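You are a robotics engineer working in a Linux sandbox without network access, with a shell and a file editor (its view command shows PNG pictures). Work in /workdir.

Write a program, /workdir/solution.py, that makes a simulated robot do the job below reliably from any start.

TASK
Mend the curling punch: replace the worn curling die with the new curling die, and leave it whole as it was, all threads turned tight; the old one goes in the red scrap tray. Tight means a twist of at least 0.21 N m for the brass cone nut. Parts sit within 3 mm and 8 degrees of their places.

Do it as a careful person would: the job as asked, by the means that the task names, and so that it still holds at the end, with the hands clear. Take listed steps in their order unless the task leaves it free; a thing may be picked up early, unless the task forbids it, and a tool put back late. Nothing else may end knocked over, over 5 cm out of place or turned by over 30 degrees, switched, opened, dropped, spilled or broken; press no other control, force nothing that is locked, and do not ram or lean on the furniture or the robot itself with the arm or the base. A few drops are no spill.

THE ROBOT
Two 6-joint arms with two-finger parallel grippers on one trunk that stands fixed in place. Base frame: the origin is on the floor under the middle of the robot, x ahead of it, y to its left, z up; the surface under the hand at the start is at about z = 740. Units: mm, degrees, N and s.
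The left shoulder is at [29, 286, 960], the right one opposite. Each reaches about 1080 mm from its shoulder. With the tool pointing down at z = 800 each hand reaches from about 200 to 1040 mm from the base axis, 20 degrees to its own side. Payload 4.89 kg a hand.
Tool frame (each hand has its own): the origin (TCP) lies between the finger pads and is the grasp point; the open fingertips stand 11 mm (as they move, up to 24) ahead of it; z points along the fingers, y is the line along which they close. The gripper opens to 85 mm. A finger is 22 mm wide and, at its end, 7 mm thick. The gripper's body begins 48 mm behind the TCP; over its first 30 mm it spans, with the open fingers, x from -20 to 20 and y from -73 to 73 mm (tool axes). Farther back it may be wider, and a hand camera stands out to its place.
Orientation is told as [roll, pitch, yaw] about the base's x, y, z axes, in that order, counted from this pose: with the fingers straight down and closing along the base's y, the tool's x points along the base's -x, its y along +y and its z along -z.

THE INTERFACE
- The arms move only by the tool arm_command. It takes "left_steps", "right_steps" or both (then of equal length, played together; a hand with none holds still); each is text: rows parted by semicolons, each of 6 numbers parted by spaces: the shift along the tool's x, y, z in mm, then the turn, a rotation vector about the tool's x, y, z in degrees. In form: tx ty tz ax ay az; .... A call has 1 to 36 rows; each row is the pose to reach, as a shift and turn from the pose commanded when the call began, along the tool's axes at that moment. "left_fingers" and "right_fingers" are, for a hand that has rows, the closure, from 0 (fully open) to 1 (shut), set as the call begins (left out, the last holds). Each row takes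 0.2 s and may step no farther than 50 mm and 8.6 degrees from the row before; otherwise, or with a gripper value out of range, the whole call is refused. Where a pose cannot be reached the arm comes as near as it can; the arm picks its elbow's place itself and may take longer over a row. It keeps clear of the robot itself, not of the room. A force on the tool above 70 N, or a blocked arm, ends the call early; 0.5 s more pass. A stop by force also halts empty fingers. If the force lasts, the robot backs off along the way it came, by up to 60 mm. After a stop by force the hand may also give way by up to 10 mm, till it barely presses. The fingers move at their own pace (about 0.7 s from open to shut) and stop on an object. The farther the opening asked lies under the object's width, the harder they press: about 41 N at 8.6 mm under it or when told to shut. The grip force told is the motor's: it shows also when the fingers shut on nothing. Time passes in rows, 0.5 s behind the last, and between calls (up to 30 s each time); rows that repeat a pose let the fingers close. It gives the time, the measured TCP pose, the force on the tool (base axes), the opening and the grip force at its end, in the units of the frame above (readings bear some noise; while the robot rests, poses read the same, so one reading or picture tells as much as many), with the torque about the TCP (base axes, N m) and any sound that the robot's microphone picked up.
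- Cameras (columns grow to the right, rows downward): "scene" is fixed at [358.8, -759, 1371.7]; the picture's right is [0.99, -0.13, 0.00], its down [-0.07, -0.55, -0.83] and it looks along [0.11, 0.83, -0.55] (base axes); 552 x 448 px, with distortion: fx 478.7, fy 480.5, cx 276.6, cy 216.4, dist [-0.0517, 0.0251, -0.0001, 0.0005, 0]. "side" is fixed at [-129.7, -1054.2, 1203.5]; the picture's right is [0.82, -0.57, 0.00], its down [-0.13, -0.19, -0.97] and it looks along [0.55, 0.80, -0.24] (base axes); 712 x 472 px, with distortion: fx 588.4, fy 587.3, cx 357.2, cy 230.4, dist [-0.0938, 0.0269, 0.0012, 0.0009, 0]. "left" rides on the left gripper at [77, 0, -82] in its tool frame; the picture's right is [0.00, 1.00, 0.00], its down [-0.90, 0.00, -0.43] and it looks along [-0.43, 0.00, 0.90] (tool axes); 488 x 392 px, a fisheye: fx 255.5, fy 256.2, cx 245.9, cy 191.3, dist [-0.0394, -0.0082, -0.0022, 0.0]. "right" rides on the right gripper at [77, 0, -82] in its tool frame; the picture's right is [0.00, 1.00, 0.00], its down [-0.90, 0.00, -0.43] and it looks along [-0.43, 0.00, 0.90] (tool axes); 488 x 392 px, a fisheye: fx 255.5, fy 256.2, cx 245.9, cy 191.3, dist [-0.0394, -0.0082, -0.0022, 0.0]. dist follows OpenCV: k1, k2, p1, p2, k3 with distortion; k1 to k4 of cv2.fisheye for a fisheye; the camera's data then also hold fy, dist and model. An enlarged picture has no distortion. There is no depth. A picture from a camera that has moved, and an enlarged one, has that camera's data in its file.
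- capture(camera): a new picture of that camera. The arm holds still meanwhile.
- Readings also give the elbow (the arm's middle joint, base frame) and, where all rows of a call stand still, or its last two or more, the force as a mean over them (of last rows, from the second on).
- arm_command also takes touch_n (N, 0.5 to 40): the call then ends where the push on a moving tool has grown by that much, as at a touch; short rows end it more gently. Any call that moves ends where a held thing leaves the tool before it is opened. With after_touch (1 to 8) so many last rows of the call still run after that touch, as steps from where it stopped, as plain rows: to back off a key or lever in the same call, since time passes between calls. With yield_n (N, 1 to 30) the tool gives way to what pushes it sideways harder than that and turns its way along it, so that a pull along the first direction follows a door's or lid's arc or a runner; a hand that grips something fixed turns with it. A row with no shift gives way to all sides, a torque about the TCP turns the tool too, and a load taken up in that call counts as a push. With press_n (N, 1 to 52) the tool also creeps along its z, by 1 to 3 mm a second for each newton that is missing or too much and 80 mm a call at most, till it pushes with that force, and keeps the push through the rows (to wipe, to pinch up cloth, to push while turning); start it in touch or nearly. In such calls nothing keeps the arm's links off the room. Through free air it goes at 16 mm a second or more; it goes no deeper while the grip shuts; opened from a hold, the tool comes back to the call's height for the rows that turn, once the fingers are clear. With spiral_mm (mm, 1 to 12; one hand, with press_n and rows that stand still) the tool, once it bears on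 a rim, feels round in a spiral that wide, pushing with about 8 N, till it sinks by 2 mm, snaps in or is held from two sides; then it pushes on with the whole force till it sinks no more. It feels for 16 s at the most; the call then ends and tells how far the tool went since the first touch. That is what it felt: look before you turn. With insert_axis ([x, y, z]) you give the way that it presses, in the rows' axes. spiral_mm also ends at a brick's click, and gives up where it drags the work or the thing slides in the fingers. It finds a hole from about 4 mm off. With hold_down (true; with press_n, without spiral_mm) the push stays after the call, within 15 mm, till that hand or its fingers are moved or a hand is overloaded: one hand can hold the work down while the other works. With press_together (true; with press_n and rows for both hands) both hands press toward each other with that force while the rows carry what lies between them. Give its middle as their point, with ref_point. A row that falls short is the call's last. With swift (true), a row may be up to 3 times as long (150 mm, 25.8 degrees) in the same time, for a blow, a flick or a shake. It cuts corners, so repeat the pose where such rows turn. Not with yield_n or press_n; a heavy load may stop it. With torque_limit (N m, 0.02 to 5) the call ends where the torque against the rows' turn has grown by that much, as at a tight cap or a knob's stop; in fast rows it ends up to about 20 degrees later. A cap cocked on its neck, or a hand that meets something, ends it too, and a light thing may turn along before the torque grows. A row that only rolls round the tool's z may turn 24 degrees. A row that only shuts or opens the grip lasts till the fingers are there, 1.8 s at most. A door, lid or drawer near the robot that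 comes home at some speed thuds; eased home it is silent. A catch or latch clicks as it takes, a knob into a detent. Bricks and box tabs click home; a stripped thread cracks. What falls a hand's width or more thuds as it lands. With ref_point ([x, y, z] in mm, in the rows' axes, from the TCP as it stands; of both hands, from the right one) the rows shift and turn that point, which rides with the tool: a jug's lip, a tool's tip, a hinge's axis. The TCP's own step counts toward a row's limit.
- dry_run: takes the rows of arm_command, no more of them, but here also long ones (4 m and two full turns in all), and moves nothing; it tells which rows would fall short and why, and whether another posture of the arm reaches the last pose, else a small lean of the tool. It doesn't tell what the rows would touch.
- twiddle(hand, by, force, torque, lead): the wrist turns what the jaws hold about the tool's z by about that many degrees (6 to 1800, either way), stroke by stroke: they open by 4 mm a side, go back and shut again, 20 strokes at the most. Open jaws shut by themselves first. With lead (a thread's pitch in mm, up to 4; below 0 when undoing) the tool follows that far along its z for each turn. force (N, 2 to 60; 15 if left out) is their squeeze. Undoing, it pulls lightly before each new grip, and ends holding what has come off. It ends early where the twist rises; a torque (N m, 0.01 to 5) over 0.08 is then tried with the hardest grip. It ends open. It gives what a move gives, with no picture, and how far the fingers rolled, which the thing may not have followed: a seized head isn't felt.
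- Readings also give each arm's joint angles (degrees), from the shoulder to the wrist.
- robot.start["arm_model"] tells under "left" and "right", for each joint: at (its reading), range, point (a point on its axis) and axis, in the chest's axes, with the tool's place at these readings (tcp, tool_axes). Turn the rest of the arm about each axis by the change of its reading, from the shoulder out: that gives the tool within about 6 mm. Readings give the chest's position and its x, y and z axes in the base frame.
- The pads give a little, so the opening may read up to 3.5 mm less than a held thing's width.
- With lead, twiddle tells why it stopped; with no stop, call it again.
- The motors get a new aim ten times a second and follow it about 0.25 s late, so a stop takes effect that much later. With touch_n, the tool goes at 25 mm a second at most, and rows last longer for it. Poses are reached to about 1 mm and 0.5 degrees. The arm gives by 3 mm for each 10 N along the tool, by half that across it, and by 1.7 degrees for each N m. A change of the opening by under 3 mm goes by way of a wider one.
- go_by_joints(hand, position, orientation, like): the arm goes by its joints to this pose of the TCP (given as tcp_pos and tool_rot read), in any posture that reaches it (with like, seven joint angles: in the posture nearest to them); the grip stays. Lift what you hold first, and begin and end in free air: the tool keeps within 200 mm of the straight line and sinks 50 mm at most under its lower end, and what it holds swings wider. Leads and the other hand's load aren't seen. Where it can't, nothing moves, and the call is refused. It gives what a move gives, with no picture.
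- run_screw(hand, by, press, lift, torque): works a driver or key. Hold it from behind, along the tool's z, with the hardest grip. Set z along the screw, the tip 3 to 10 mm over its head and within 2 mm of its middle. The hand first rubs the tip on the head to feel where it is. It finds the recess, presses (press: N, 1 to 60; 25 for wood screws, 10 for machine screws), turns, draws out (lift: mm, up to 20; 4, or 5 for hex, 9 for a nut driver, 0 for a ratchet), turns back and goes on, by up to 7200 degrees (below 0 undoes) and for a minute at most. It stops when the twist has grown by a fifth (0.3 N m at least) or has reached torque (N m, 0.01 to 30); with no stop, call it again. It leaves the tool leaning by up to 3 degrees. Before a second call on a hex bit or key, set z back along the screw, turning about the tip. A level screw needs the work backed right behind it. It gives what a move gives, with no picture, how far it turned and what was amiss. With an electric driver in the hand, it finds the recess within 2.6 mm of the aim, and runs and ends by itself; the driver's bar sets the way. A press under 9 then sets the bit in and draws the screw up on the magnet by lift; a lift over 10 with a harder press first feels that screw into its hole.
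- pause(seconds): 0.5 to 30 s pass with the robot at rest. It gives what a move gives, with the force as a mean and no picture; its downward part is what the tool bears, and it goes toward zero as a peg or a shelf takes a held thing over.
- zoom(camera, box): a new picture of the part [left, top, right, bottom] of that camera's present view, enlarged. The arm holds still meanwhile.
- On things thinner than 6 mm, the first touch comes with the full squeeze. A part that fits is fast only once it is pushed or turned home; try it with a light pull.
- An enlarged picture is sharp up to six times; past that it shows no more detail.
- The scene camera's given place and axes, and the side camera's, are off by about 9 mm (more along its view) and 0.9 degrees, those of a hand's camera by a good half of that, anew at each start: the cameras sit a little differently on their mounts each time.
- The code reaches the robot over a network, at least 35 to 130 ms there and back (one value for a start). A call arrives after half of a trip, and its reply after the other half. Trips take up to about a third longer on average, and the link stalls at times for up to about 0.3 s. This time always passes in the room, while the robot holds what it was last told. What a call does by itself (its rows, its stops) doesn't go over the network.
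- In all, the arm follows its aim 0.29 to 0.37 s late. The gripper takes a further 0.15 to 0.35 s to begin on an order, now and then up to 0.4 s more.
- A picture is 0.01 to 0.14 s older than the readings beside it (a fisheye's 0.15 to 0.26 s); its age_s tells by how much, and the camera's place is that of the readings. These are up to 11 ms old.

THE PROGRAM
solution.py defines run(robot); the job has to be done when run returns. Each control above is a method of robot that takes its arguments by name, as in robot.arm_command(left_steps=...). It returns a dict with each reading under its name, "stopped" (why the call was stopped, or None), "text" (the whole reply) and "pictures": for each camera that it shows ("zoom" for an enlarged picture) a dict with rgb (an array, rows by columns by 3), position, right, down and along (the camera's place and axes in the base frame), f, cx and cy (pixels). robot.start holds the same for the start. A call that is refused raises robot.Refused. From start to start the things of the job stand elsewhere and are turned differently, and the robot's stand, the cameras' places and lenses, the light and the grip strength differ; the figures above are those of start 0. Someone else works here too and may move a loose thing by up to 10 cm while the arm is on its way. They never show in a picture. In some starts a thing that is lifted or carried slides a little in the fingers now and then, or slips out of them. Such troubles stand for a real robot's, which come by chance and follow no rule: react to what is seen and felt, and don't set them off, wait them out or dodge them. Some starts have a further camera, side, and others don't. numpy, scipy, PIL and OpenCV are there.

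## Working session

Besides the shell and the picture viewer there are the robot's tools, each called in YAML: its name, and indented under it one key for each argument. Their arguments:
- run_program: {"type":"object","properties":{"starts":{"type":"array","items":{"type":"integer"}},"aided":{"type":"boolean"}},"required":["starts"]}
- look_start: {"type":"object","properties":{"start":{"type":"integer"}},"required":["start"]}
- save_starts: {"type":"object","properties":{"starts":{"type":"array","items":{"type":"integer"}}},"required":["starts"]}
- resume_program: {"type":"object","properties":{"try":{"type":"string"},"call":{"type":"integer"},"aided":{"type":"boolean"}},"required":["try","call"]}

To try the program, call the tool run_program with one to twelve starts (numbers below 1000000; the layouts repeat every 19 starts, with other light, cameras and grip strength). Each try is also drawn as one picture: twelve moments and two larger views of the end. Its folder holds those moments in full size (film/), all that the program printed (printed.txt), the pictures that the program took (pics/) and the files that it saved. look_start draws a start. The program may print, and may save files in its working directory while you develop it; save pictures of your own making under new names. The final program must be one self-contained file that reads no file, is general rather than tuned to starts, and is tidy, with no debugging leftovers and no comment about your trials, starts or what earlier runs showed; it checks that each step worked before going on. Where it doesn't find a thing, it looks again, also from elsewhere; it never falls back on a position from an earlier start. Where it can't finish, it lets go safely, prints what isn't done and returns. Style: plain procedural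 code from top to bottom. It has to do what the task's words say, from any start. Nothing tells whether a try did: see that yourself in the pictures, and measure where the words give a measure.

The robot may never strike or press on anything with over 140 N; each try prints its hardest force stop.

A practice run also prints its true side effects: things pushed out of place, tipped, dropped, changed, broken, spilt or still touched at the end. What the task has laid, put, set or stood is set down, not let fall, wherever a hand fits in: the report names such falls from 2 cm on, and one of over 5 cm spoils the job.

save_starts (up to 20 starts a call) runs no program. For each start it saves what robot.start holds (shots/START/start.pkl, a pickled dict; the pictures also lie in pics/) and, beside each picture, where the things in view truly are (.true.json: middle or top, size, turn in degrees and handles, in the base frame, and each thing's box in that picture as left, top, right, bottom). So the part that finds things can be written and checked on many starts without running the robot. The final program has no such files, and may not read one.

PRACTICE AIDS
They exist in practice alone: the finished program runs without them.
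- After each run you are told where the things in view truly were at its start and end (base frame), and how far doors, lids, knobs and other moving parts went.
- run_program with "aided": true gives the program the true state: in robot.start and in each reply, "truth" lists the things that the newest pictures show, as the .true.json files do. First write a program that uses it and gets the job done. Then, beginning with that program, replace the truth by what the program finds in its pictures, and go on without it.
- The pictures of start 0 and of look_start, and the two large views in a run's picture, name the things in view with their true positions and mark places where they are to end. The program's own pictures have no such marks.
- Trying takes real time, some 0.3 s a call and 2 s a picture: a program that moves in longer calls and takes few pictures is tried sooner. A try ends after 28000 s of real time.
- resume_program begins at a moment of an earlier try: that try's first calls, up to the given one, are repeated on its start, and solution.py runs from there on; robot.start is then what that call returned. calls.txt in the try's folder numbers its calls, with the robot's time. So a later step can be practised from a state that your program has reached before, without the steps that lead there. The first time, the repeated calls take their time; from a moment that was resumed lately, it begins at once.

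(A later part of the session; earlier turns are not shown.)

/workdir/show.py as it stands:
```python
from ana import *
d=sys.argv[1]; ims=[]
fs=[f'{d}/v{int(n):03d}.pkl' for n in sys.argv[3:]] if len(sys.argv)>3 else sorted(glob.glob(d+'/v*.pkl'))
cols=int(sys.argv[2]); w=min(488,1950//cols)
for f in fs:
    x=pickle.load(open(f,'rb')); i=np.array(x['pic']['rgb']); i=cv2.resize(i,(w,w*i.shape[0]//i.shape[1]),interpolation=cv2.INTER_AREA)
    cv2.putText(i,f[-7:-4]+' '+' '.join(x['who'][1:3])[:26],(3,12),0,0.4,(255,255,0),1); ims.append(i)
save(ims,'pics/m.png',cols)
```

```bash
cd /workdir && n=$(grep -n "PRINT Trying again: the pilot cone slipped" runs/021_start31/log.txt | head -1 | cut -d: -f1); m=$(grep -n "PRINT Trying again: a move" runs/021_start31/log.txt | head -1 | cut -d: -f1); echo $n $m; sed -n "$((n-3)),$((m+2))p" runs/021_start31/log.txt | sed -E 's/ \| worn.*//; s/new c[^|]*\| //' | cut -c1-215 | head -70
```

```text
132 186
#125 move<bring<set_down<put_at t=222.8 p=[435.0, 101.9, 799.6] r=[-0.2, -15.0, 0.0] F=[0.5, -0.2, -0.6] T=[0.01, 0.03, 0.0] w=38.1 g=42.9 
#126 move<bring<set_down<put_at t=224.0 p=[435.1, 102.1, 795.8] r=[-0.2, -15.0, 0.0] F=[0.6, 0.2, -0.2] T=[-0.04, 0.04, 0.02] w=38.1 g=43.0 stopped in row 3 (right hand): TOUCH
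#127 move<lift<set_down<put_at t=225.7 p=[435.1, 101.7, 869.2] r=[-0.1, -5.8, 0.1] F=[0.7, 0.8, 0.3] T=[-0.03, 0.05, 0.0] w=0.0 g=15.8 stopped in row 6 (right hand): the held thing left the tool
   >> PRINT Trying again: the pilot cone slipped out of the fingers.
#129 set_opening<back_off<carry<take_cone_off t=229.0 p=[434.5, 101.7, 868.5] r=[-0.1, -6.1, 0.1] F=[0.5, -0.6, -0.2] T=[0.0, -0.02, -0.01] w=76.1 g=0.1 
#130 move<lift<back_off<carry t=230.7 p=[434.7, 101.9, 918.3] r=[-0.1, -0.3, 0.2] F=[-0.6, -0.4, 0.2] T=[0.0, 0.04, 0.02] w=76.1 g=0.1 
#131 move<travel<lookouts<part_places t=233.1 p=[435.0, 101.7, 1130.8] r=[0.0, 0.2, 0.2] F=[0.9, -0.5, 0.0] T=[0.01, 0.02, 0.0] w=76.1 g=0.1 
#132 move<travel<lookouts<part_places t=235.3 p=[484.6, -90.2, 1130.9] r=[0.0, 0.2, 0.2] F=[0.0, 0.2, 0.2] T=[0.03, 0.0, 0.02] w=76.1 g=0.1 
#134 capture wide_view<lookouts<part_places<take nylon 468 -31 761 y-150 t98 | brass 497 46 749 y155 t0
   >> find_tray place=[529.12, -217.94, 751.23] yaw=15 
   >> part_guesses pilot cone [[491.12, 38.06, 774.23], [467.12, -29.94, 774.23], [407.12, -27.94, 774.23], [665.12, 152.06, 774.23]] 
   >> clear_yaw [-90.00, 0.00] 
#135 move<travel<take<pick t=240.9 p=[491.1, 38.6, 918.5] r=[0.0, 0.0, -90.1] F=[0.6, 0.3, 0.4] T=[-0.01, -0.04, 0.01] w=62.0 g=0.1 
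#137 zoom close_view<look_at<take<pick nylon 468 -31 761 y-150 t98 | brass 497 46 749 y155 t0
   >> fit_resting pilot cone middle=[492.81, 52.01, 757.23] axes=[-0.0, 0.0, 1.0] match=0.00 
   >> fit_resting pilot cone middle=[497.39, 36.03, 761.97] axes=[0.99, 0.16, 0.02] match=0.00 
   >> fit_resting pilot cone middle=[491.98, 55.17, 761.13] axes=[0.04, -0.21, 0.98] match=0.00 
   >> clear_yaw [-75.00, 18.71] 
#138 move<travel<take<pick t=266.1 p=[466.6, -29.7, 919.4] r=[-0.1, 0.1, -75.2] F=[-0.3, -0.1, 0.1] T=[0.0, 0.01, -0.05] w=62.0 g=0.1 
#140 zoom close_view<look_at<take<pick nylon 468 -31 761 y-150 t98 | brass 497 46 749 y155 t0
   >> fit_resting pilot cone middle=[470.65, -28.85, 757.23] axes=[-0.0, -0.0, -1.0] match=0.50 
   >> fit_resting pilot cone middle=[466.53, -29.6, 764.87] axes=[-0.98, 0.19, -0.07] match=1.07 
   >> clear_yaw [-11.12, 19.31] 
#141 move<take<pick<carry t=279.4 p=[467.5, -30.3, 918.2] r=[-0.1, 0.0, -11.1] F=[-1.0, -0.1, -0.4] T=[0.0, 0.03, 0.0] w=62.0 g=0.0 
#142 move<travel<take<pick t=282.0 p=[465.5, -31.2, 832.2] r=[-2.0, -0.8, -11.6] F=[-9.7, -7.3, 29.7] T=[-1.13, 0.07, -0.35] w=64.8 g=13.5 
#144 zoom close_view<look_at<take<pick nylon 468 -31 761 y-150 t98 | brass 497 46 749 y155 t0
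   >> fit_resting pilot cone middle=[464.22, -30.27, 767.23] axes=[-0.0, -0.0, 1.0] match=0.54 
   >> fit_resting pilot cone middle=[467.78, -30.67, 760.24] axes=[-0.99, 0.15, -0.04] match=0.85 
#145 move<take<pick<carry t=287.6 p=[465.9, -33.0, 831.6] r=[-1.9, -0.6, -11.8] F=[-13.2, -10.0, 30.4] T=[-1.14, 0.07, -0.45] w=65.1 g=14.6 
#146 move<take<pick<carry t=288.6 p=[465.6, -32.4, 829.5] r=[-2.2, -0.6, -11.6] F=[-2.4, 2.0, 1.6] T=[0.0, 0.02, -0.1] w=61.8 g=0.2 stopped in row 3 (right hand): TOUCH
#147 set_opening<take<pick<carry t=290.2 p=[466.6, -34.2, 834.0] r=[-2.9, -0.9, -11.8] F=[-2.2, -3.9, 8.6] T=[-0.42, 0.05, -0.08] w=63.2 g=5.0 
#148 move<lift<take<pick t=292.3 p=[465.7, -30.3, 919.5] r=[-2.2, -0.6, -11.7] F=[-1.1, 0.2, 0.1] T=[-0.02, 0.0, -0.04] w=61.9 g=0.0 
   >> clear_yaw [-0.00, 15.88] 
#149 move<travel<take<pick t=294.0 p=[405.5, -26.4, 918.8] r=[-1.9, -0.6, -0.6] F=[-0.1, -0.7, -0.5] T=[0.0, 0.03, 0.0] w=61.9 g=0.1 
#151 zoom close_view<look_at<take<pick nylon 468 -31 761 y-150 t98 | brass 497 46 749 y155 t0
   >> fit_resting pilot cone middle=[405.02, -21.92, 757.23] axes=[-0.0, -0.0, 1.0] match=0.00 
   >> fit_resting pilot cone middle=[403.55, -32.99, 762.61] axes=[-0.32, -0.95, 0.01] match=0.00 
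   >> fit_resting pilot cone middle=[401.88, -25.74, 763.39] axes=[-0.22, 0.1, 0.97] match=0.00 
#152 move<travel<lookouts<part_places t=318.3 p=[405.1, -20.0, 1130.5] r=[-1.9, 0.0, -0.6] F=[0.4, -1.0, -0.2] T=[-0.02, -0.02, 0.0] w=61.9 g=0.1 
#153 move<travel<lookouts<part_places t=320.6 p=[593.1, -23.3, 1130.9] r=[-1.9, 0.0, -0.6] F=[-0.5, 0.3, -0.1] T=[0.0, 0.0, -0.01] w=61.9 g=0.0 
#155 capture wide_view<lookouts<part_places<take nylon 468 -31 761 y-150 t98 | brass 497 46 749 y155 t0
   >> find_tray place=[527.12, -217.94, 751.23] yaw=15 
   >> part_guesses pilot cone [[495.12, 42.06, 774.23], [471.12, -27.94, 774.23], [411.12, -23.94, 774.23], [751.12, 22.06, 774.23]] 
   >> clear_yaw [30.00, 0.00] 
#156 move<travel<take<pick t=325.6 p=[494.2, 43.2, 916.8] r=[-1.5, 0.8, 29.5] F=[-0.4, 0.2, -0.1] T=[0.0, -0.02, -0.03] w=61.9 g=0.0 
#158 zoom close_view<look_at<take<pick nylon 468 -31 761 y-150 t98 | brass 497 46 749 y155 t0
   >> fit_resting pilot cone middle=[489.06, 41.77, 757.23] axes=[0.0, -0.0, 1.0] match=0.00 
   >> fit_resting pilot cone middle=[492.08, 39.65, 761.8] axes=[-0.68, 0.73, -0.02] match=0.00 
   >> fit_resting pilot cone middle=[495.4, 38.21, 761.24] axes=[-0.17, 0.09, 0.98] match=0.00 
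   >> clear_yaw [30.00, 19.49] 
#159 move<travel<take<pick t=350.9 p=[469.2, -27.1, 918.4] r=[-1.3, 0.5, 29.5] F=[-0.3, -0.1, -0.4] T=[0.0, 0.01, -0.02] w=61.9 g=0.1 
#161 zoom close_view<look_at<take<pick nylon 468 -31 761 y-150 t98 | brass 497 46 749 y155 t0
   >> fit_resting pilot cone middle=[468.37, -35.86, 767.23] axes=[-0.0, -0.0, -1.0] match=0.42 
   >> fit_resting pilot cone middle=[466.22, -31.5, 764.32] axes=[-0.98, 0.2, -0.08] match=0.84 
   >> clear_yaw [-11.37, 19.39] 
#162 move<take<pick<carry t=364.0 p=[470.2, -28.0, 918.6] r=[-0.9, -0.3, -11.8] F=[-0.9, 0.2, 0.2] T=[-0.03, 0.03, -0.03] w=61.9 g=0.1 
#163 move<travel<take<pick t=366.6 p=[465.6, -35.3, 832.0] r=[-3.1, -1.4, -12.2] F=[-4.0, -9.0, 29.2] T=[-1.15, 0.03, -0.17] w=65.3 g=12.5 
   >> PRINT Trying again: a move was cut short (the arm fell short).
#165 set_opening<back_off<carry<take_cone_off t=370.6 p=[466.1, -34.4, 833.2] r=[-3.5, -1.5, -12.3] F=[0.5, 1.0, 0.0] T=[-0.01, -0.03, -0.02] w=76.4 g=0.0 
#166 move<lift<back_off<carry t=372.7 p=[466.9, -36.5, 907.5] r=[1.7, 1.0, -11.7] F=[0.3, -1.0, 0.6] T=[-0.04, -0.02, 0.01] w=76.4 g=0.1 
```

```bash
cd /workdir && sed -n "120,129p" runs/021_start31/log.txt | sed -E 's/ \| worn.*//; s/new c[^|]*\| //' | cut -c1-200; n=$(grep "zoom.*look_in_hand" runs/021_start31/log.txt | sed -n 2p | cut -c2-4); python3 show.py runs/021_start31 4 $n 134 140 144
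```

```text
#117 move<take<pick<carry t=205.4 p=[484.4, -89.8, 918.5] r=[0.1, 0.0, 0.3] F=[-0.5, 0.0, 1.3] T=[-0.02, 0.0, 0.01] w=61.5 g=0.1 
#118 move<take<pick<carry t=209.1 p=[485.3, -89.9, 845.6] r=[0.1, 0.0, 0.3] F=[-0.2, -1.1, 0.4] T=[0.01, 0.0, -0.01] w=61.5 g=0.0 
#119 set_opening<grip<take<pick t=211.3 p=[485.2, -89.9, 845.7] r=[0.1, 0.0, 0.1] F=[1.2, -0.7, 0.7] T=[0.01, 0.0, 0.03] w=44.0 g=44.8 
#120 move<lift<take<pick t=215.0 p=[484.8, -89.9, 918.0] r=[0.1, -0.1, 0.1] F=[-0.2, 0.7, -0.4] T=[-0.01, -0.02, -0.01] w=38.1 g=42.7 
   >> clear_yaw [0.00, 0.00] 
#121 move<travel<put_at<put_on_bench t=217.5 p=[436.3, 102.7, 918.5] r=[0.1, -0.1, 0.1] F=[-0.7, 0.6, -1.0] T=[0.0, -0.01, 0.03] w=38.1 g=42.4 
#123 capture wide_view<put_at<put_on_bench<carry nylon 437 102 884 y-96 t2 | brass 497 46 749 y155 t0
#124 zoom close_view<look_in_hand<set_down<put_at nylon 437 102 884 y-96 t2 | brass 497 46 749 y155 t0
   >> fit_held pilot cone middle=[-1.49, -0.09, 2.24] axes=[-0.26, -0.01, -0.97] match=0.38 
#125 move<bring<set_down<put_at t=222.8 p=[435.0, 101.9, 799.6] r=[-0.2, -15.0, 0.0] F=[0.5, -0.2, -0.6] T=[0.01, 0.03, 0.0] w=38.1 g=42.9 
```

View /workdir/pics/m.png

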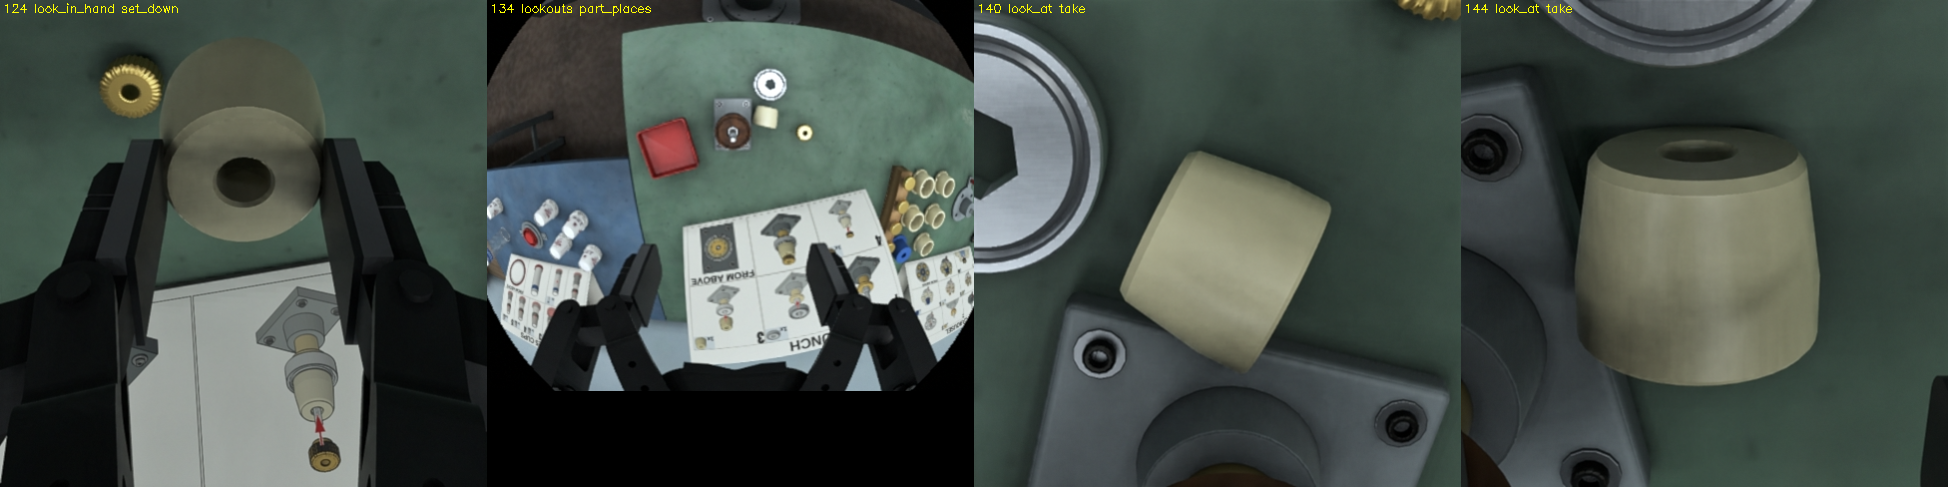

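```bash
cd /workdir && wc -l src/*.py && cat mk.sh && cat src/a_motion.py src/b_vision.py
```

```text
  249 src/a_motion.py
  131 src/b_vision.py
  252 src/c_shapes.py
   18 src/collect.py
  652 src/d_work.py
   58 src/dev.py
   18 src/x_reach.py
   23 src/x_tip.py
   16 src/x_twist.py
 1417 total
#!/bin/bash
cd /workdir; if [ "$1" = final ]; then cat src/[a-h]_*.py > solution.py; else cat src/[a-h]_*.py src/dev.py $1 > solution.py; fi; python3 -m py_compile solution.py && wc -l solution.py
"""Mend the curling punch: nut, cone and worn die off; new die, cone and nut on.

One hand does the work and its camera does the measuring. Lengths are in mm, angles in degrees.
"""
from contextlib import suppress
from itertools import islice
from types import SimpleNamespace

import cv2
import numpy as np
from scipy import ndimage
from scipy.optimize import least_squares
from scipy.spatial.transform import Rotation

UP = np.array([0.0, 0.0, 1.0])
FINGERS_DOWN = np.diag([-1.0, 1.0, -1.0])
FULL_OPENING = 85.4
ARM, WRIST_UP, WRIST_BACK, WRIST_ASIDE = 808.0, 242.0, 100.0, 127.0
S = SimpleNamespace()


class Trouble(Exception):
    """A step cannot be finished as it was begun."""


class Missing(Trouble):
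    """A search of the whole bench did not get the part into the hand."""


# ---------------------------------------------------------------- moving the hand

def turned(vector):
    return Rotation.from_rotvec(vector, degrees=True).as_matrix()


def turn_between(first, second):
    return Rotation.from_matrix(second @ first.T).as_rotvec(degrees=True)


def wrapped(angle, period=360.0):
    return (angle + period / 2) % period - period / 2


def reading(name):
    return np.array(S.reply[S.hand + "_" + name], float)


def tool_pose():
    axes = Rotation.from_euler("xyz", reading("tool_rot"), degrees=True).as_matrix()
    return reading("tcp_pos"), axes @ FINGERS_DOWN


def take_hand(hand):
    """Make this the hand that all moves refer to."""
    S.hand = hand
    S.aim, S.axes = tool_pose()
    S.yaw, S.doubt = reading("tool_rot")[2], 1.0


def from_arm_base(place):
    return np.asarray(place)[..., :2] - np.array(S.robot.start["arm_model"][S.hand]["point"][0])[:2]


def arm_side():
    return 1 if S.hand == "left" else -1


def middle_yaw(place):
    """The yaw at which the last joint is about in the middle of its range over this place."""
    x, y = from_arm_base(place)
    return np.degrees(np.arctan2(y, x) + arm_side() * np.arcsin(min(1.0, WRIST_ASIDE / np.hypot(x, y))))


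def ceiling(place):
    """How high over the bench the hand reaches at this place, with its fingers down."""
    out = np.sqrt(np.maximum((from_arm_base(place) ** 2).sum(-1) - WRIST_ASIDE ** 2, 0)) - WRIST_BACK
    return S.robot.start["chest position"][2] - S.table - WRIST_UP + np.sqrt(np.maximum(ARM ** 2 - out ** 2, 0))


def body_margin(place):
    """How much nearer to the trunk or to the arm's base the hand could still come down to the bench."""
    return np.minimum(np.asarray(place)[..., 0] - 235, np.linalg.norm(from_arm_base(place), axis=-1) - 280)


def send(rows, opening=None, **options):
    options[S.hand + "_steps"] = "; ".join(" ".join("%.3f" % v for v in row) for row in rows)
    if opening is not None:
        options[S.hand + "_fingers"] = float(np.clip(1 - opening / FULL_OPENING, 0, 1))
    S.reply = S.robot.arm_command(**options)
    return S.reply["stopped"] or ("out of reach" if "out of reach" in S.reply["text"] else None)


def trust_reading(noise):
    """Rows count from the commanded pose, which is not told: refine its estimate in free air."""
    place, axes = tool_pose()
    gain = S.doubt / (S.doubt + noise)
    S.aim = S.aim + gain * (place - S.aim)
    S.axes = turned(gain * turn_between(S.axes, axes)) @ S.axes
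    S.doubt = S.doubt * (1 - gain) + 0.002


def aim_at_reading():
    S.aim, S.axes = tool_pose()
    S.yaw += wrapped(reading("tool_rot")[2] - S.yaw)
    S.doubt = 1.0


def check_grip():
    if S.held and reading("grip_width") < 2 * S.held.radius - 12:
        name, S.held = S.held.name, None
        aim_at_reading()
        raise Trouble("the %s slipped out of the fingers" % name)


def tool_axes(yaw, lean=(0, 0, 0)):
    return turned(lean) @ turned(yaw * UP) @ FINGERS_DOWN


def row_to(place, axes):
    return np.r_[S.axes.T @ (place - S.aim), S.axes.T @ turn_between(S.axes, axes)]


def move(place, yaw=None, lean=(0, 0, 0), opening=None, step=35.0, touch=None, pivot=(0, 0, 0)):
    """Take a point of the tool straight to a place. With touch, go evenly and tell whether something was met."""
    yaw = S.yaw if yaw is None else yaw
    start, start_axes, start_yaw = S.aim + S.axes @ pivot, S.axes, S.yaw
    shift, spin = np.array(place, float) - start, (yaw - start_yaw) * UP
    rest = turn_between(turned(spin) @ start_axes, tool_axes(yaw, lean))
    count = max(np.linalg.norm(shift) / step, (abs(spin[2]) + np.linalg.norm(rest)) / 8.2, 1.0)
    if touch:
        shares = np.linspace(0, 1, int(np.ceil(count)) + 1)[1:]
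    else:
        pace = np.r_[0.5, np.ones(int(np.ceil(max(count - 1.2, 0)))), 0.5, 0.2]
        shares = np.cumsum(pace) / pace.sum()
    per_call = 20 if abs(spin[2]) > 160 else 36
    for first in range(0, len(shares), per_call):
        batch = shares[first:first + per_call]
        turns = [turned(t * rest) @ turned(t * spin) @ start_axes for t in batch]
        poses = [(start + t * shift - axes @ pivot, axes) for t, axes in zip(batch, turns)]
        stopped = send([row_to(*pose) for pose in poses], opening, **({"touch_n": touch} if touch else {}))
        (S.aim, S.axes), S.yaw = poses[-1], start_yaw + spin[2] * batch[-1]
        if stopped and "as was asked" in stopped:
            line = shift / max(np.linalg.norm(shift), 1e-6)
            S.aim = S.aim + line * (line @ (reading("tcp_pos") - S.aim))
            check_grip()
            return True
        if stopped or np.linalg.norm(reading("tcp_pos") - S.aim) > 12:
            S.reply = S.robot.pause(seconds=1)
            aim_at_reading()
            check_grip()
            raise Trouble("a move was cut short (%s)" % (stopped or "the arm fell short"))
        check_grip()
    if not touch:
        trust_reading(1.0)
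    return False


def within_reach(poses):
    """Whether the arm can go through these poses from where it is."""
    rows = "; ".join(" ".join("%.3f" % v for v in row_to(*pose)) for pose in poses)
    return "every row is in reach" in S.robot.dry_run(**{S.hand + "_steps": rows})["text"]


def roll(angle, rise=0.0, pace=20.0, **options):
    """Turn about the fingers' line, anticlockwise as seen from above; tells why it stopped early."""
    count = int(np.ceil(abs(angle) / pace))
    joint = reading("joint angles")[-1]
    shares = np.r_[np.arange(1, count + 1) / count, 1]
    stopped = send([[0, 0, -rise * t, 0, 0, -angle * t] for t in shares], **options)
    if stopped:
        rough = S.yaw + reading("joint angles")[-1] - joint
        share = (rough + wrapped(reading("tool_rot")[2] - rough) - S.yaw) / angle
        angle, rise = share * angle, share * rise
    S.aim, S.axes, S.yaw = S.aim - rise * S.axes[:, 2], S.axes @ turned(-angle * UP), S.yaw + angle
    return stopped


def set_opening(width):
    send([np.zeros(6)], width)
    return float(reading("grip_width"))


# ---------------------------------------------------------------- cameras

def as_view(picture, own=False):
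    """A picture with its camera; own marks the working hand's camera, which is placed by the TCP."""
    view = SimpleNamespace(
        rgb=np.asarray(picture["rgb"]), own=own, position=np.array(picture["position"], float),
        axes=np.array([picture[k] for k in ("right", "down", "along")], float).T,
        focal=np.array([picture["f"], picture.get("fy", picture["f"])]),
        centre=np.array([picture["cx"], picture["cy"]]),
        model=picture.get("model"), dist=picture.get("dist"), known={})
    if own:
        view.tool = tool_pose()
        view.position = hand_camera().position
    return view


def hand_camera():
    """The working hand's wide view as it would be taken now, without a new picture."""
    view = as_view(S.robot.start["pictures"][S.hand])
    first_axes = Rotation.from_euler("xyz", S.robot.start[S.hand + "_tool_rot"], degrees=True).as_matrix()
    place, axes = tool_pose()
    carry = axes @ (first_axes @ FINGERS_DOWN).T
    view.position = place + carry @ (view.position - S.robot.start[S.hand + "_tcp_pos"])
    view.axes, view.own = carry @ view.axes, True
    return view


def project(view, points, mount=None):
    """The pixels of these points; mount is the shift and turn by which the hand's camera is off."""
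    position, axes = view.position, view.axes
    if view.own:
        mount = S.mount if mount is None else mount
        position, axes = position + axes @ mount[:3], axes @ turned(mount[3:])
    local = (np.asarray(points, float) - position) @ axes
    flat = local[..., :2] / np.maximum(local[..., 2:], 1e-3)
    radius = np.maximum(np.linalg.norm(flat, axis=-1, keepdims=True), 1e-9)
    if view.model == "fisheye":
        angle = np.arctan(radius)
        flat = flat / radius * angle * (1 + sum(k * angle ** (2 * i + 2) for i, k in enumerate(view.dist)))
    elif view.model:
        square = np.minimum(radius, 1.0) ** 2
        flat = flat * (1 + view.dist[0] * square + view.dist[1] * square ** 2)
    return flat * view.focal + view.centre


def settle():
    """Pictures lag behind the readings, so rest before taking one."""
    if S.reply is not S.rested:
        S.reply = S.rested = S.robot.pause(seconds=0.5)


def wide_view():
    settle()
    return as_view(S.robot.capture(camera=S.hand)["pictures"][S.hand], own=True)


def close_view(point, radius):
    """An enlarged picture of what lies within radius of the point."""
    settle()
    camera = hand_camera()
    size = np.array(camera.rgb.shape[1::-1])
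    half = np.clip(radius * camera.focal[0] / np.linalg.norm(point - camera.position), 30, 150)
    middle = np.clip(project(camera, point), half, size - half)
    box = [int(v) for v in np.r_[middle - half, middle + half]]
    view = as_view(S.robot.zoom(camera=S.hand, box=box)["pictures"]["zoom"], own=True)
    view.scale = view.focal[0] / np.linalg.norm(point - view.position)
    return view


# ---------------------------------------------------------------- colours and edges

def sample(image, pixels):
    """Image values at these pixels; zero outside the picture."""
    pixels = np.asarray(pixels, np.float32)
    values = cv2.remap(image, pixels.reshape(-1, pixels.shape[-2], 2), None, cv2.INTER_LINEAR)
    return values.reshape(pixels.shape[:-1] + image.shape[2:])


def grid(centre, half, pitch):
    steps = np.arange(-half, half + pitch / 2, pitch)
    x, y = np.meshgrid(steps, steps, indexing="ij")
    return np.stack([x, y, np.zeros_like(x)], -1) + centre


def band(values, low, high, soft):
    return np.clip(np.minimum(values - low, high - values) / soft + 0.5, 0, 1)


def colours(view):
    """How much each pixel looks like each material, with the bench's green as the reference."""
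    if "colours" not in view.known:
        image = cv2.GaussianBlur(view.rgb.astype(np.float32), (0, 0), 0.7)
        logs, glare = np.log(image + 4), band(image[..., :2].min(-1), 240, 999, 10)
        red, blue, light = logs[..., 0] - logs[..., 1], logs[..., 2] - logs[..., 1], logs[..., 1]
        bench = (red < -0.1) & (red > -0.4) & (blue < -0.02) & (blue > -0.35) & (light > 3.7)
        if bench.mean() > 0.02:
            red, blue = red - np.median(red[bench]) - 0.2, blue - np.median(blue[bench]) - 0.165
        light = light - (np.median(light[bench]) if bench.mean() > 0.02 else 4.6)
        found = {
            "green": band(red, -0.42, -0.1, 0.04) * band(blue, -0.38, -0.04, 0.04) * band(light, -1.1, 0.6, 0.2),
            "steel": band(red, -0.1, 0.1, 0.05) * band(blue, -0.09, 0.16, 0.05) * band(light, -0.5, 9, 0.3),
            "cream": band(red, -0.07, 0.2, 0.05) * band(blue, -0.42, -0.1, 0.06) * band(light, -0.35, 9, 0.3),
            "brass": band(red, -0.02, 0.4, 0.05) * band(blue, -3, -0.3, 0.12) * band(light, -0.5, 9, 0.3),
            "brown": band(red, 0.15, 0.62, 0.1) * band(blue, -0.8, -0.12, 0.06) * band(light, -3, -0.05, 0.3),
            "red": band(red, 0.42, 9, 0.1) * band(blue, -0.18, 0.2, 0.06) * band(light + red, -0.7, 9, 0.3)}
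        for name in ("steel", "cream", "brass"):
            found[name] = np.maximum(found[name], 0.7 * glare)
        view.known["colours"] = found
    return view.known["colours"]


def slopes(view, blur):
    """The colour gradients along a close view's columns and rows, blurred over so many mm."""
    if ("slopes", blur) not in view.known:
        sigma = max(blur * view.scale, 0.8)
        image = cv2.GaussianBlur(np.sqrt(view.rgb.astype(np.float32) + 4), (0, 0), sigma)
        view.known["slopes", blur] = [cv2.Sobel(image, cv2.CV_32F, *way, scale=sigma / 8) for way in ((1, 0), (0, 1))]
    return view.known["slopes", blur]


def edge_field(view, blur):
    """Each pixel's edge direction as a doubled angle, of length near 1 on a clear edge."""
    if ("field", blur) not in view.known:
        across, down = slopes(view, blur)
        xx, yy, xy = (across ** 2).sum(-1), (down ** 2).sum(-1), (across * down).sum(-1)
        view.known["field", blur] = np.dstack([xx - yy, 2 * xy]) / (xx + yy + 0.04)[..., None]
    return view.known["field", blur]


def circle(radius, height):
    """Edges are rows of a point and the way the edge runs there."""
    angles = np.linspace(0, 2 * np.pi, int(24 + 1.5 * radius), endpoint=False)
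    cos, sin = np.cos(angles), np.sin(angles)
    return np.stack([np.c_[radius * cos, radius * sin, height + 0 * cos], np.c_[-sin, cos, 0 * cos]], 1)


def line(start, end, count):
    """The middle stretch of a straight edge."""
    way = np.subtract(end, start)
    return np.array([[start + t * way, way / np.linalg.norm(way)] for t in np.linspace(0.125, 0.875, count)])


def hexagon(across, height):
    """It has a corner on the x axis."""
    corners = [turned(angle * UP) @ [across / np.sqrt(3), 0, height] for angle in range(0, 361, 60)]
    return np.concatenate([line(start, end, 9) for start, end in zip(corners, corners[1:])])


def placed(edges, centre, axes=np.eye(3)):
    return edges @ axes.T + [centre, np.zeros(3)]


def normals(view, edges):
    way = project(view, edges[:, 0] + edges[:, 1]) - project(view, edges[:, 0] - edges[:, 1])
    return way[:, ::-1] * [1, -1] / (np.linalg.norm(way, axis=1, keepdims=True) + 1e-6)


def agreement(view, edges, shifts=np.zeros(3), blur=0.25):
    """How well the picture's edges run along these edges (up to 1), for each shift of them."""
    normal = normals(view, edges)
    wanted = np.c_[normal[:, 0] ** 2 - normal[:, 1] ** 2, 2 * normal[:, 0] * normal[:, 1]]
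    seen = sample(edge_field(view, blur), project(view, edges[:, 0] + np.reshape(shifts, (-1, 1, 3))))
    return np.einsum("spk,pk->s", seen, wanted) / len(edges)


def best_shift(view, edges, shifts, blur):
    scores = agreement(view, edges, shifts, blur)
    return scores.max(), np.reshape(shifts, (-1, 3))[scores.argmax()]


def nearest_edges(view, edges, reach):
    """Where the picture's edges lie beside these: pixels, their normals, and weights per pixel."""
    normal, steps = normals(view, edges), np.linspace(-reach, reach, 41) * view.scale
    pixels = project(view, edges[:, 0])[:, None] + steps[:, None] * normal[:, None]
    across, down = (sample(slope, pixels) for slope in slopes(view, 0.12))
    strength = np.linalg.norm(across * normal[:, None, :1] + down * normal[:, None, 1:], axis=-1)
    peak = strength == ndimage.maximum_filter1d(strength, 3, axis=1)
    peak[:, [0, -1]] = False
    strength = strength * peak * np.exp(-0.7 * (steps / steps[-1]) ** 2)
    best = strength.max(1)
    return pixels[np.arange(len(edges)), strength.argmax(1)], normal, best / (best + 0.15) / view.scale


def fit_edges(view, edges, middle, axes, spread, frame=np.eye(3), reaches=(0.9, 0.5)):
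    """Shift and turn a shape till its edges lie on the picture's; spread: how far it may, along the frame's axes."""
    def pose(change):
        return middle + frame @ change[:3], turned(frame @ change[3:]) @ axes

    change = np.zeros(6)
    for reach in reaches:
        pixels, normal, weight = nearest_edges(view, placed(edges, *pose(change)), reach)

        def misfit(trial):
            off = ((project(view, placed(edges, *pose(trial))[:, 0]) - pixels) * normal).sum(1) * weight / 0.15
            return np.r_[off / np.sqrt(np.sqrt(1 + off ** 2)), trial / spread]

        change = least_squares(misfit, change, max_nfev=15).x
    return pose(change)
```

```bash
cd /workdir && cat src/c_shapes.py
```

```text
# ---------------------------------------------------------------- the things of the job

STUD_TIP = 128.5
PLATE = 10.0
TRAY_FLOOR = 4.0


def make_part(name, colour, side, rings, hexagons, floors, hold, opening):
    """A round part. side (from the bottom up), rings and hexagons are its edges, by size and height over its middle.

    floors: the heights at which it can rest on the spindle, its seat first; hold: of the TCP over its middle.
    """
    side = np.array(side, float)
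    return SimpleNamespace(
        name=name, colour=colour, side=side, radius=side[:, 0].max(), half=side[-1, 1],
        bore=min([radius for radius, _ in rings] + [across / np.sqrt(3) for across, _ in hexagons]),
        circles=np.concatenate([circle(*ring) for ring in [*side, *rings]]),
        flats=np.reshape([hexagon(*hole) for hole in hexagons], (-1, 2, 3)),
        floors=floors, seat=floors[0] + side[-1, 1], hold=hold, opening=opening, pose=None, place=None)


DIE = ([(28.2, -8), (29, -7.2), (29, 7.5), (28.5, 8)], [(22.28, 8), (26.15, 8)], [(18.8, 8), (18.8, -6.4), (22, -8)])
NEW = make_part("new die", "steel", *DIE, floors=(62, 77), hold=14, opening=76)
WORN = make_part("worn die", "brown", *DIE, floors=(62, 77), hold=14, opening=76)
CONE = make_part("pilot cone", "cream", [(21, -17), (22, -16), (18.9, 15.8), (17.53, 17)],
                 [(7.1, 17), (6.32, 16.1), (6.32, -16.1), (7.1, -17)], [], floors=(78, 109), hold=10, opening=62)
NUT = make_part("brass cone nut", "brass", [(11.1, -9), (11.1, -3), (15.5, -1.9), (15.5, 7.5), (11, 9)],
                [(5.6, 9), (4.5, 7.8), (4.5, -7.8), (5.6, -9)], [], floors=(112, 119), hold=19, opening=50)


def at_height(place, height):
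    return np.array([place[0], place[1], S.table + height])


def apart(first, second):
    return np.linalg.norm(np.asarray(first)[..., :2] - np.asarray(second)[..., :2], axis=-1)


def heading(vector):
    return np.degrees(np.arctan2(vector[1], vector[0]))


def seen_from_above(view, points):
    """The materials at these points; 'seen' tells which are not hidden by the hand or its load."""
    pixels, local = project(view, points), (points - view.position) @ view.axes
    seen = sample(np.ones(view.rgb.shape[:2], np.float32), pixels) > 0.99
    seen &= local[..., 1] < (-0.04 if S.held else 0.12) * local[..., 2]
    return dict({name: sample(image, pixels) * seen for name, image in colours(view).items()}, seen=seen)


def mean_over(image, mask):
    return cv2.filter2D(image.astype(np.float32), -1, (mask / mask.sum()).astype(np.float32),
                        borderType=cv2.BORDER_CONSTANT)


def peaks(points, scores, least, spacing, most=4):
    """The best few places, best first."""
    found, scores = [], scores.copy()
    while len(found) < most and scores.max() > least:
        found.append(points[np.unravel_index(scores.argmax(), scores.shape)])
        scores[apart(points, found[-1]) < spacing] = 0
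    return found


def punch_likeness(view, feet):
    """For each place on the bench: does the view show brass over cream over brown over steel there?"""
    facing = np.arctan2(*np.moveaxis((view.position - feet)[..., 1::-1], -1, 0))
    layers = {"brass": [(9, 130), (14, 124)], "cream": [(19.5, 106), (21, 90)],
              "brown": [(27, 78), (29, 71)], "steel": [(33, 8), (20, 25)]}
    score = 1.0
    for colour, rings in layers.items():
        points = [feet + np.stack([radius * np.cos(facing + turn), radius * np.sin(facing + turn),
                                   0 * facing + height], -1) for radius, height in rings for turn in (-0.8, 0, 0.8)]
        found = np.mean([sample(colours(view)[colour], project(view, p)) for p in points], 0)
        score = score * (found + (0.4 if colour == "steel" else 0.01))
    return score


def punch_guesses(views, around, reach):
    feet = grid(at_height(around, 0), reach, 4)
    scores = [ndimage.gaussian_filter(ndimage.maximum_filter(punch_likeness(view, feet), 5), 2) for view in views]
    return peaks(feet, np.sum(scores, 0), 0.03, 50)


def find_stud(view, guess, reach):
    """The stud's tip, a grey disc in the middle of the brass nut; None if it does not show."""
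    points = grid(guess, reach + 11, 0.25)
    logs = np.log(sample(view.rgb.astype(np.float32), project(view, points)) + 4)
    yellow = band(logs[..., 1] - logs[..., 2], 0.2, 9, 0.15) * band(logs[..., 0] - logs[..., 1], -0.05, 0.45, 0.1)
    radii = apart(grid(np.zeros(3), 10, 0.25), np.zeros(3))
    found = peaks(points, mean_over(yellow, (radii > 4) & (radii < 10)) - mean_over(yellow, radii < 2.6), 0.6, 99)
    if not found:
        return None
    score, shift = best_shift(view, placed(circle(3, 0), found[0]), grid(np.zeros(3), 1.8, 0.2), 0.25)
    if score < 0.6:
        return None
    return fit_edges(view, circle(3, 0), found[0] + shift, np.eye(3), [1, 1, 0.01, 0.01, 0.01, 0.01])[0]


def find_seat(view):
    """The turn of the bare hexagon that carries the die; None if it does not show."""
    foot, shifts = at_height(S.stud, 0), grid(np.zeros(3), 0.8, 0.2)
    edges, tries = np.concatenate([hexagon(18, 62), hexagon(18, 73), hexagon(15, 76.5)]), []
    for spin in range(0, 60, 2):
        axes = turned(spin * UP)
        near = edges[edges[:, 0, :2] @ ((view.position - foot) @ axes)[:2] > 0]
        tries.append((*best_shift(view, placed(near, foot, axes), shifts, 0.25), near, axes))
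    match, shift, near, axes = max(tries, key=lambda t: t[0])
    if match < 0.55:
        return None
    return heading(fit_edges(view, near, foot + shift, axes, [0.5, 0.5, 0.5, 0.01, 0.01, 2])[1][:, 0])


def find_tray(view):
    """The tray's middle and yaw; None if too little of it shows."""
    points = grid(at_height(S.stud, 11), 330, 2)
    looks, offsets = seen_from_above(view, points), grid(np.zeros(3), 90, 2)
    best = (0.3, None)
    for yaw in range(0, 90, 3):
        size = np.abs(offsets @ turned(yaw * UP)).max(-1)
        scores = (mean_over(looks["red"] - looks["green"], size < 52)
                  - 0.5 * mean_over(looks["red"], (size > 53) & (size < 63)))
        if scores.max() > best[0]:
            best = scores.max(), SimpleNamespace(place=peaks(points, scores, 0, 999)[0], yaw=yaw)
    return best[1]


def part_guesses(view, part):
    """Places where the view shows a patch of the part's colour and size."""
    points = grid(at_height(S.stud, 2 * part.half), 380, 2)
    looks, radii = seen_from_above(view, points), apart(grid(np.zeros(3), part.radius + 18, 2), np.zeros(3))
    own, ring = looks[part.colour], (radii > part.radius + 6) & (radii < part.radius + 18)
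    scores = (mean_over(own, (radii > part.bore) & (radii < 0.8 * part.radius))
              * mean_over(0.4 + 0.6 * np.maximum(looks["green"], looks["red"]) - 0.4 * own, ring)
              * (1 - 0.3 * mean_over(own, radii < part.bore - 2)))
    return peaks(points, scores * (apart(points, S.stud) > 15 + part.radius), 0.1, part.radius + 20)


def outline(part, eye, flats=True):
    """The part's edges that show from this eye, both in the part's own axes."""
    edges = [part.circles, part.flats] if flats else [part.circles]
    longest = np.diff(part.side[:, 1]).argmax()
    (low_radius, low), (high_radius, high) = part.side[longest:longest + 2]
    slope = (high_radius - low_radius) / (high - low)
    grazing = (low_radius + slope * (eye[2] - low)) / max(np.hypot(*eye[:2]), 1)
    for sign in (-1, 1) if abs(grazing) < 1 else ():
        axes = turned(np.degrees(np.arctan2(eye[1], eye[0]) + sign * np.arccos(grazing)) * UP)
        edges.append(line(axes @ [low_radius, 0, low], axes @ [high_radius, 0, high], int((high - low) / 1.5)))
    edges = np.concatenate(edges)
    sight = (eye - edges[:, 0]) / np.linalg.norm(eye)
    x, y, z = np.moveaxis(edges[:, 0] + np.multiply.outer(np.geomspace(1, 30, 14), sight), -1, 0)
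    outer = np.interp(z, part.side[:, 1], part.side[:, 0], 0, 0) - 0.15
    return edges[~((np.hypot(x, y) > part.bore + 0.15) & (np.hypot(x, y) < outer)).any(0)]


def with_colour(view, part, pose):
    """A pose's match with the colour counted in: it must fill the shape, and should end at the shape's rim."""
    points = outline(part, (view.position - pose.middle) @ pose.axes)[:, 0] @ pose.axes.T + pose.middle
    shape = np.zeros(view.rgb.shape[:2], np.uint8)
    cv2.fillConvexPoly(shape, cv2.convexHull(np.int32(project(view, points).round())), 1)
    rims = [band(cv2.distanceTransform(side, cv2.DIST_L2, 3) / view.scale, 0.4, 2, 0.2) for side in (shape, 1 - shape)]
    fill, within, outside = (np.average(colours(view)[part.colour], weights=area + 1e-9) for area in [shape] + rims)
    return (pose.match + 0.4 * (within - outside)) * (fill > 0.3)


def rough_pose(view, part, middle, axes, shifts):
    """The part turned like this, at the shift that suits the view best."""
    edges = outline(part, (view.position - middle) @ axes, flats=False)
    match, shift = best_shift(view, placed(edges, middle, axes), shifts, 0.55)
    return SimpleNamespace(middle=middle + shift, axes=axes, match=match)


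def fine_pose(view, part, pose, spread, frame=np.eye(3)):
    """Settle a rough pose on the view's edges, and find the turn of a die's hole."""
    middle, axes = pose.middle, pose.axes
    edges = outline(part, (view.position - middle) @ axes, flats=False)
    middle, axes = fit_edges(view, edges, middle, axes, spread, frame, reaches=(1.3, 0.8))
    if len(part.flats):
        axes = max((axes @ turned(spin * UP) for spin in range(0, 60, 3)), key=lambda trial: agreement(
            view, placed(outline(part, (view.position - middle) @ trial), middle, trial), blur=0.4)[0])
    edges = outline(part, (view.position - middle) @ axes)
    middle, axes = fit_edges(view, edges, middle, axes, spread, frame, reaches=(0.7, 0.5))
    return SimpleNamespace(middle=middle, axes=axes, match=agreement(view, placed(edges, middle, axes), blur=0.4)[0])


def rest_height(part, axis):
    """Of the part's middle over what it rests on."""
    return max(part.side[:, 0] * np.hypot(*axis[:2]) - part.side[:, 1] * axis[2])


def fit_resting(view, part, guess, floors, reach, tilts):
    """The pose that suits the view best, of a part that rests near the guess with its axis at one of these tilts."""
    shifts, poses = grid(np.zeros(3), reach, 1.0), []
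    for tilt in tilts:
        count = 1 + int(np.sin(np.radians(tilt)) * (48 if tilt == 90 else 24))
        stances = [turned(360 * k / count * UP) @ turned([0, tilt, 0]) for k in range(count)]
        for floor in floors:
            middle = at_height(guess, floor + rest_height(part, stances[0][:, 2]))
            tries = sorted((rough_pose(view, part, middle, axes, shifts) for axes in stances), key=lambda p: -p.match)
            give = 4 if tilt % 180 else 0.05
            poses += [fine_pose(view, part, pose, [1.5, 1.5, give / 8, give, give, 4]) for pose in tries[:2]]
    for pose in poses:
        pose.match = with_colour(view, part, pose)
    return max(poses, key=lambda pose: pose.match)


def fit_held(view, part, expected):
    """The same for the part in the fingers, in the tool's frame: it may have slid or swung between the pads."""
    place, frame = view.tool
    shifts = np.outer(np.arange(-8, 16, 0.6), frame[:, 2])
    tries = []
    for tilt in range(-21, 22, 3):
        for across in np.arange(-8, 8.1, 0.8):
            middle = place + frame @ (expected.middle + [across, 0, 0])
            pose = rough_pose(view, part, middle, frame @ turned([0, tilt, 0]) @ expected.axes, shifts)
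            tries.append((pose.match - 0.003 * abs(tilt) - 0.015 * abs(across), pose))
    pose = fine_pose(view, part, max(tries, key=lambda t: t[0])[1], [0.3, 0.7, 1.5, 0.3, 3, 3], frame)
    pose.middle, pose.axes = (pose.middle - place) @ frame, frame.T @ pose.axes
    return pose


def from_tray_middle(points):
    """The distance from the tray's middle, counted square like the tray itself."""
    if S.tray is None:
        return np.full(np.shape(points)[:-1], np.inf)
    return np.abs((points - S.tray.place) @ turned(S.tray.yaw * UP))[..., :2].max(-1)


def map_bench(view):
    """Bring up to date where the bench is bare, and how high the things on it may be (the leaflet leans back)."""
    bench = S.bench
    bench.points = grid(at_height(S.stud, 0), 380, 4)
    looks = seen_from_above(view, bench.points)
    bench.seen = looks["seen"] | bench.seen
    bench.bare = np.where(looks["seen"], looks["green"] > 0.3, bench.bare)
    bench.pale = np.where(looks["seen"], looks["steel"] + looks["cream"] > 0.4, bench.pale)
    bench.room = 4 * ndimage.distance_transform_edt(bench.bare)
    from_stud, from_tray = apart(bench.points, S.stud), from_tray_middle(bench.points)
    nearest_seen = tuple(ndimage.distance_transform_edt(~bench.seen, return_indices=True)[1])
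    pale = ndimage.binary_propagation(ndimage.binary_dilation(bench.bare, iterations=2) & bench.pale,
                                      mask=bench.pale[nearest_seen] & (from_stud > 66))
    pale = ndimage.binary_closing(np.pad(pale, 12, "edge"), iterations=12)[12:-12, 12:-12]
    leaning = np.minimum(20 + 2.4 * 4 * ndimage.distance_transform_edt(~bench.bare), 270)
    heights = np.where(pale & (from_stud > 66), leaning, 24) * ~bench.bare[nearest_seen]
    bench.heights = np.select([from_stud < 31, from_tray < 44, from_tray < 52], [STUD_TIP + 2, 0, 22], heights)
    bench.known = (from_stud < 31) | (from_tray < 52)


def height_at(place):
    return S.bench.heights.flat[apart(S.bench.points, place).argmin()]
```

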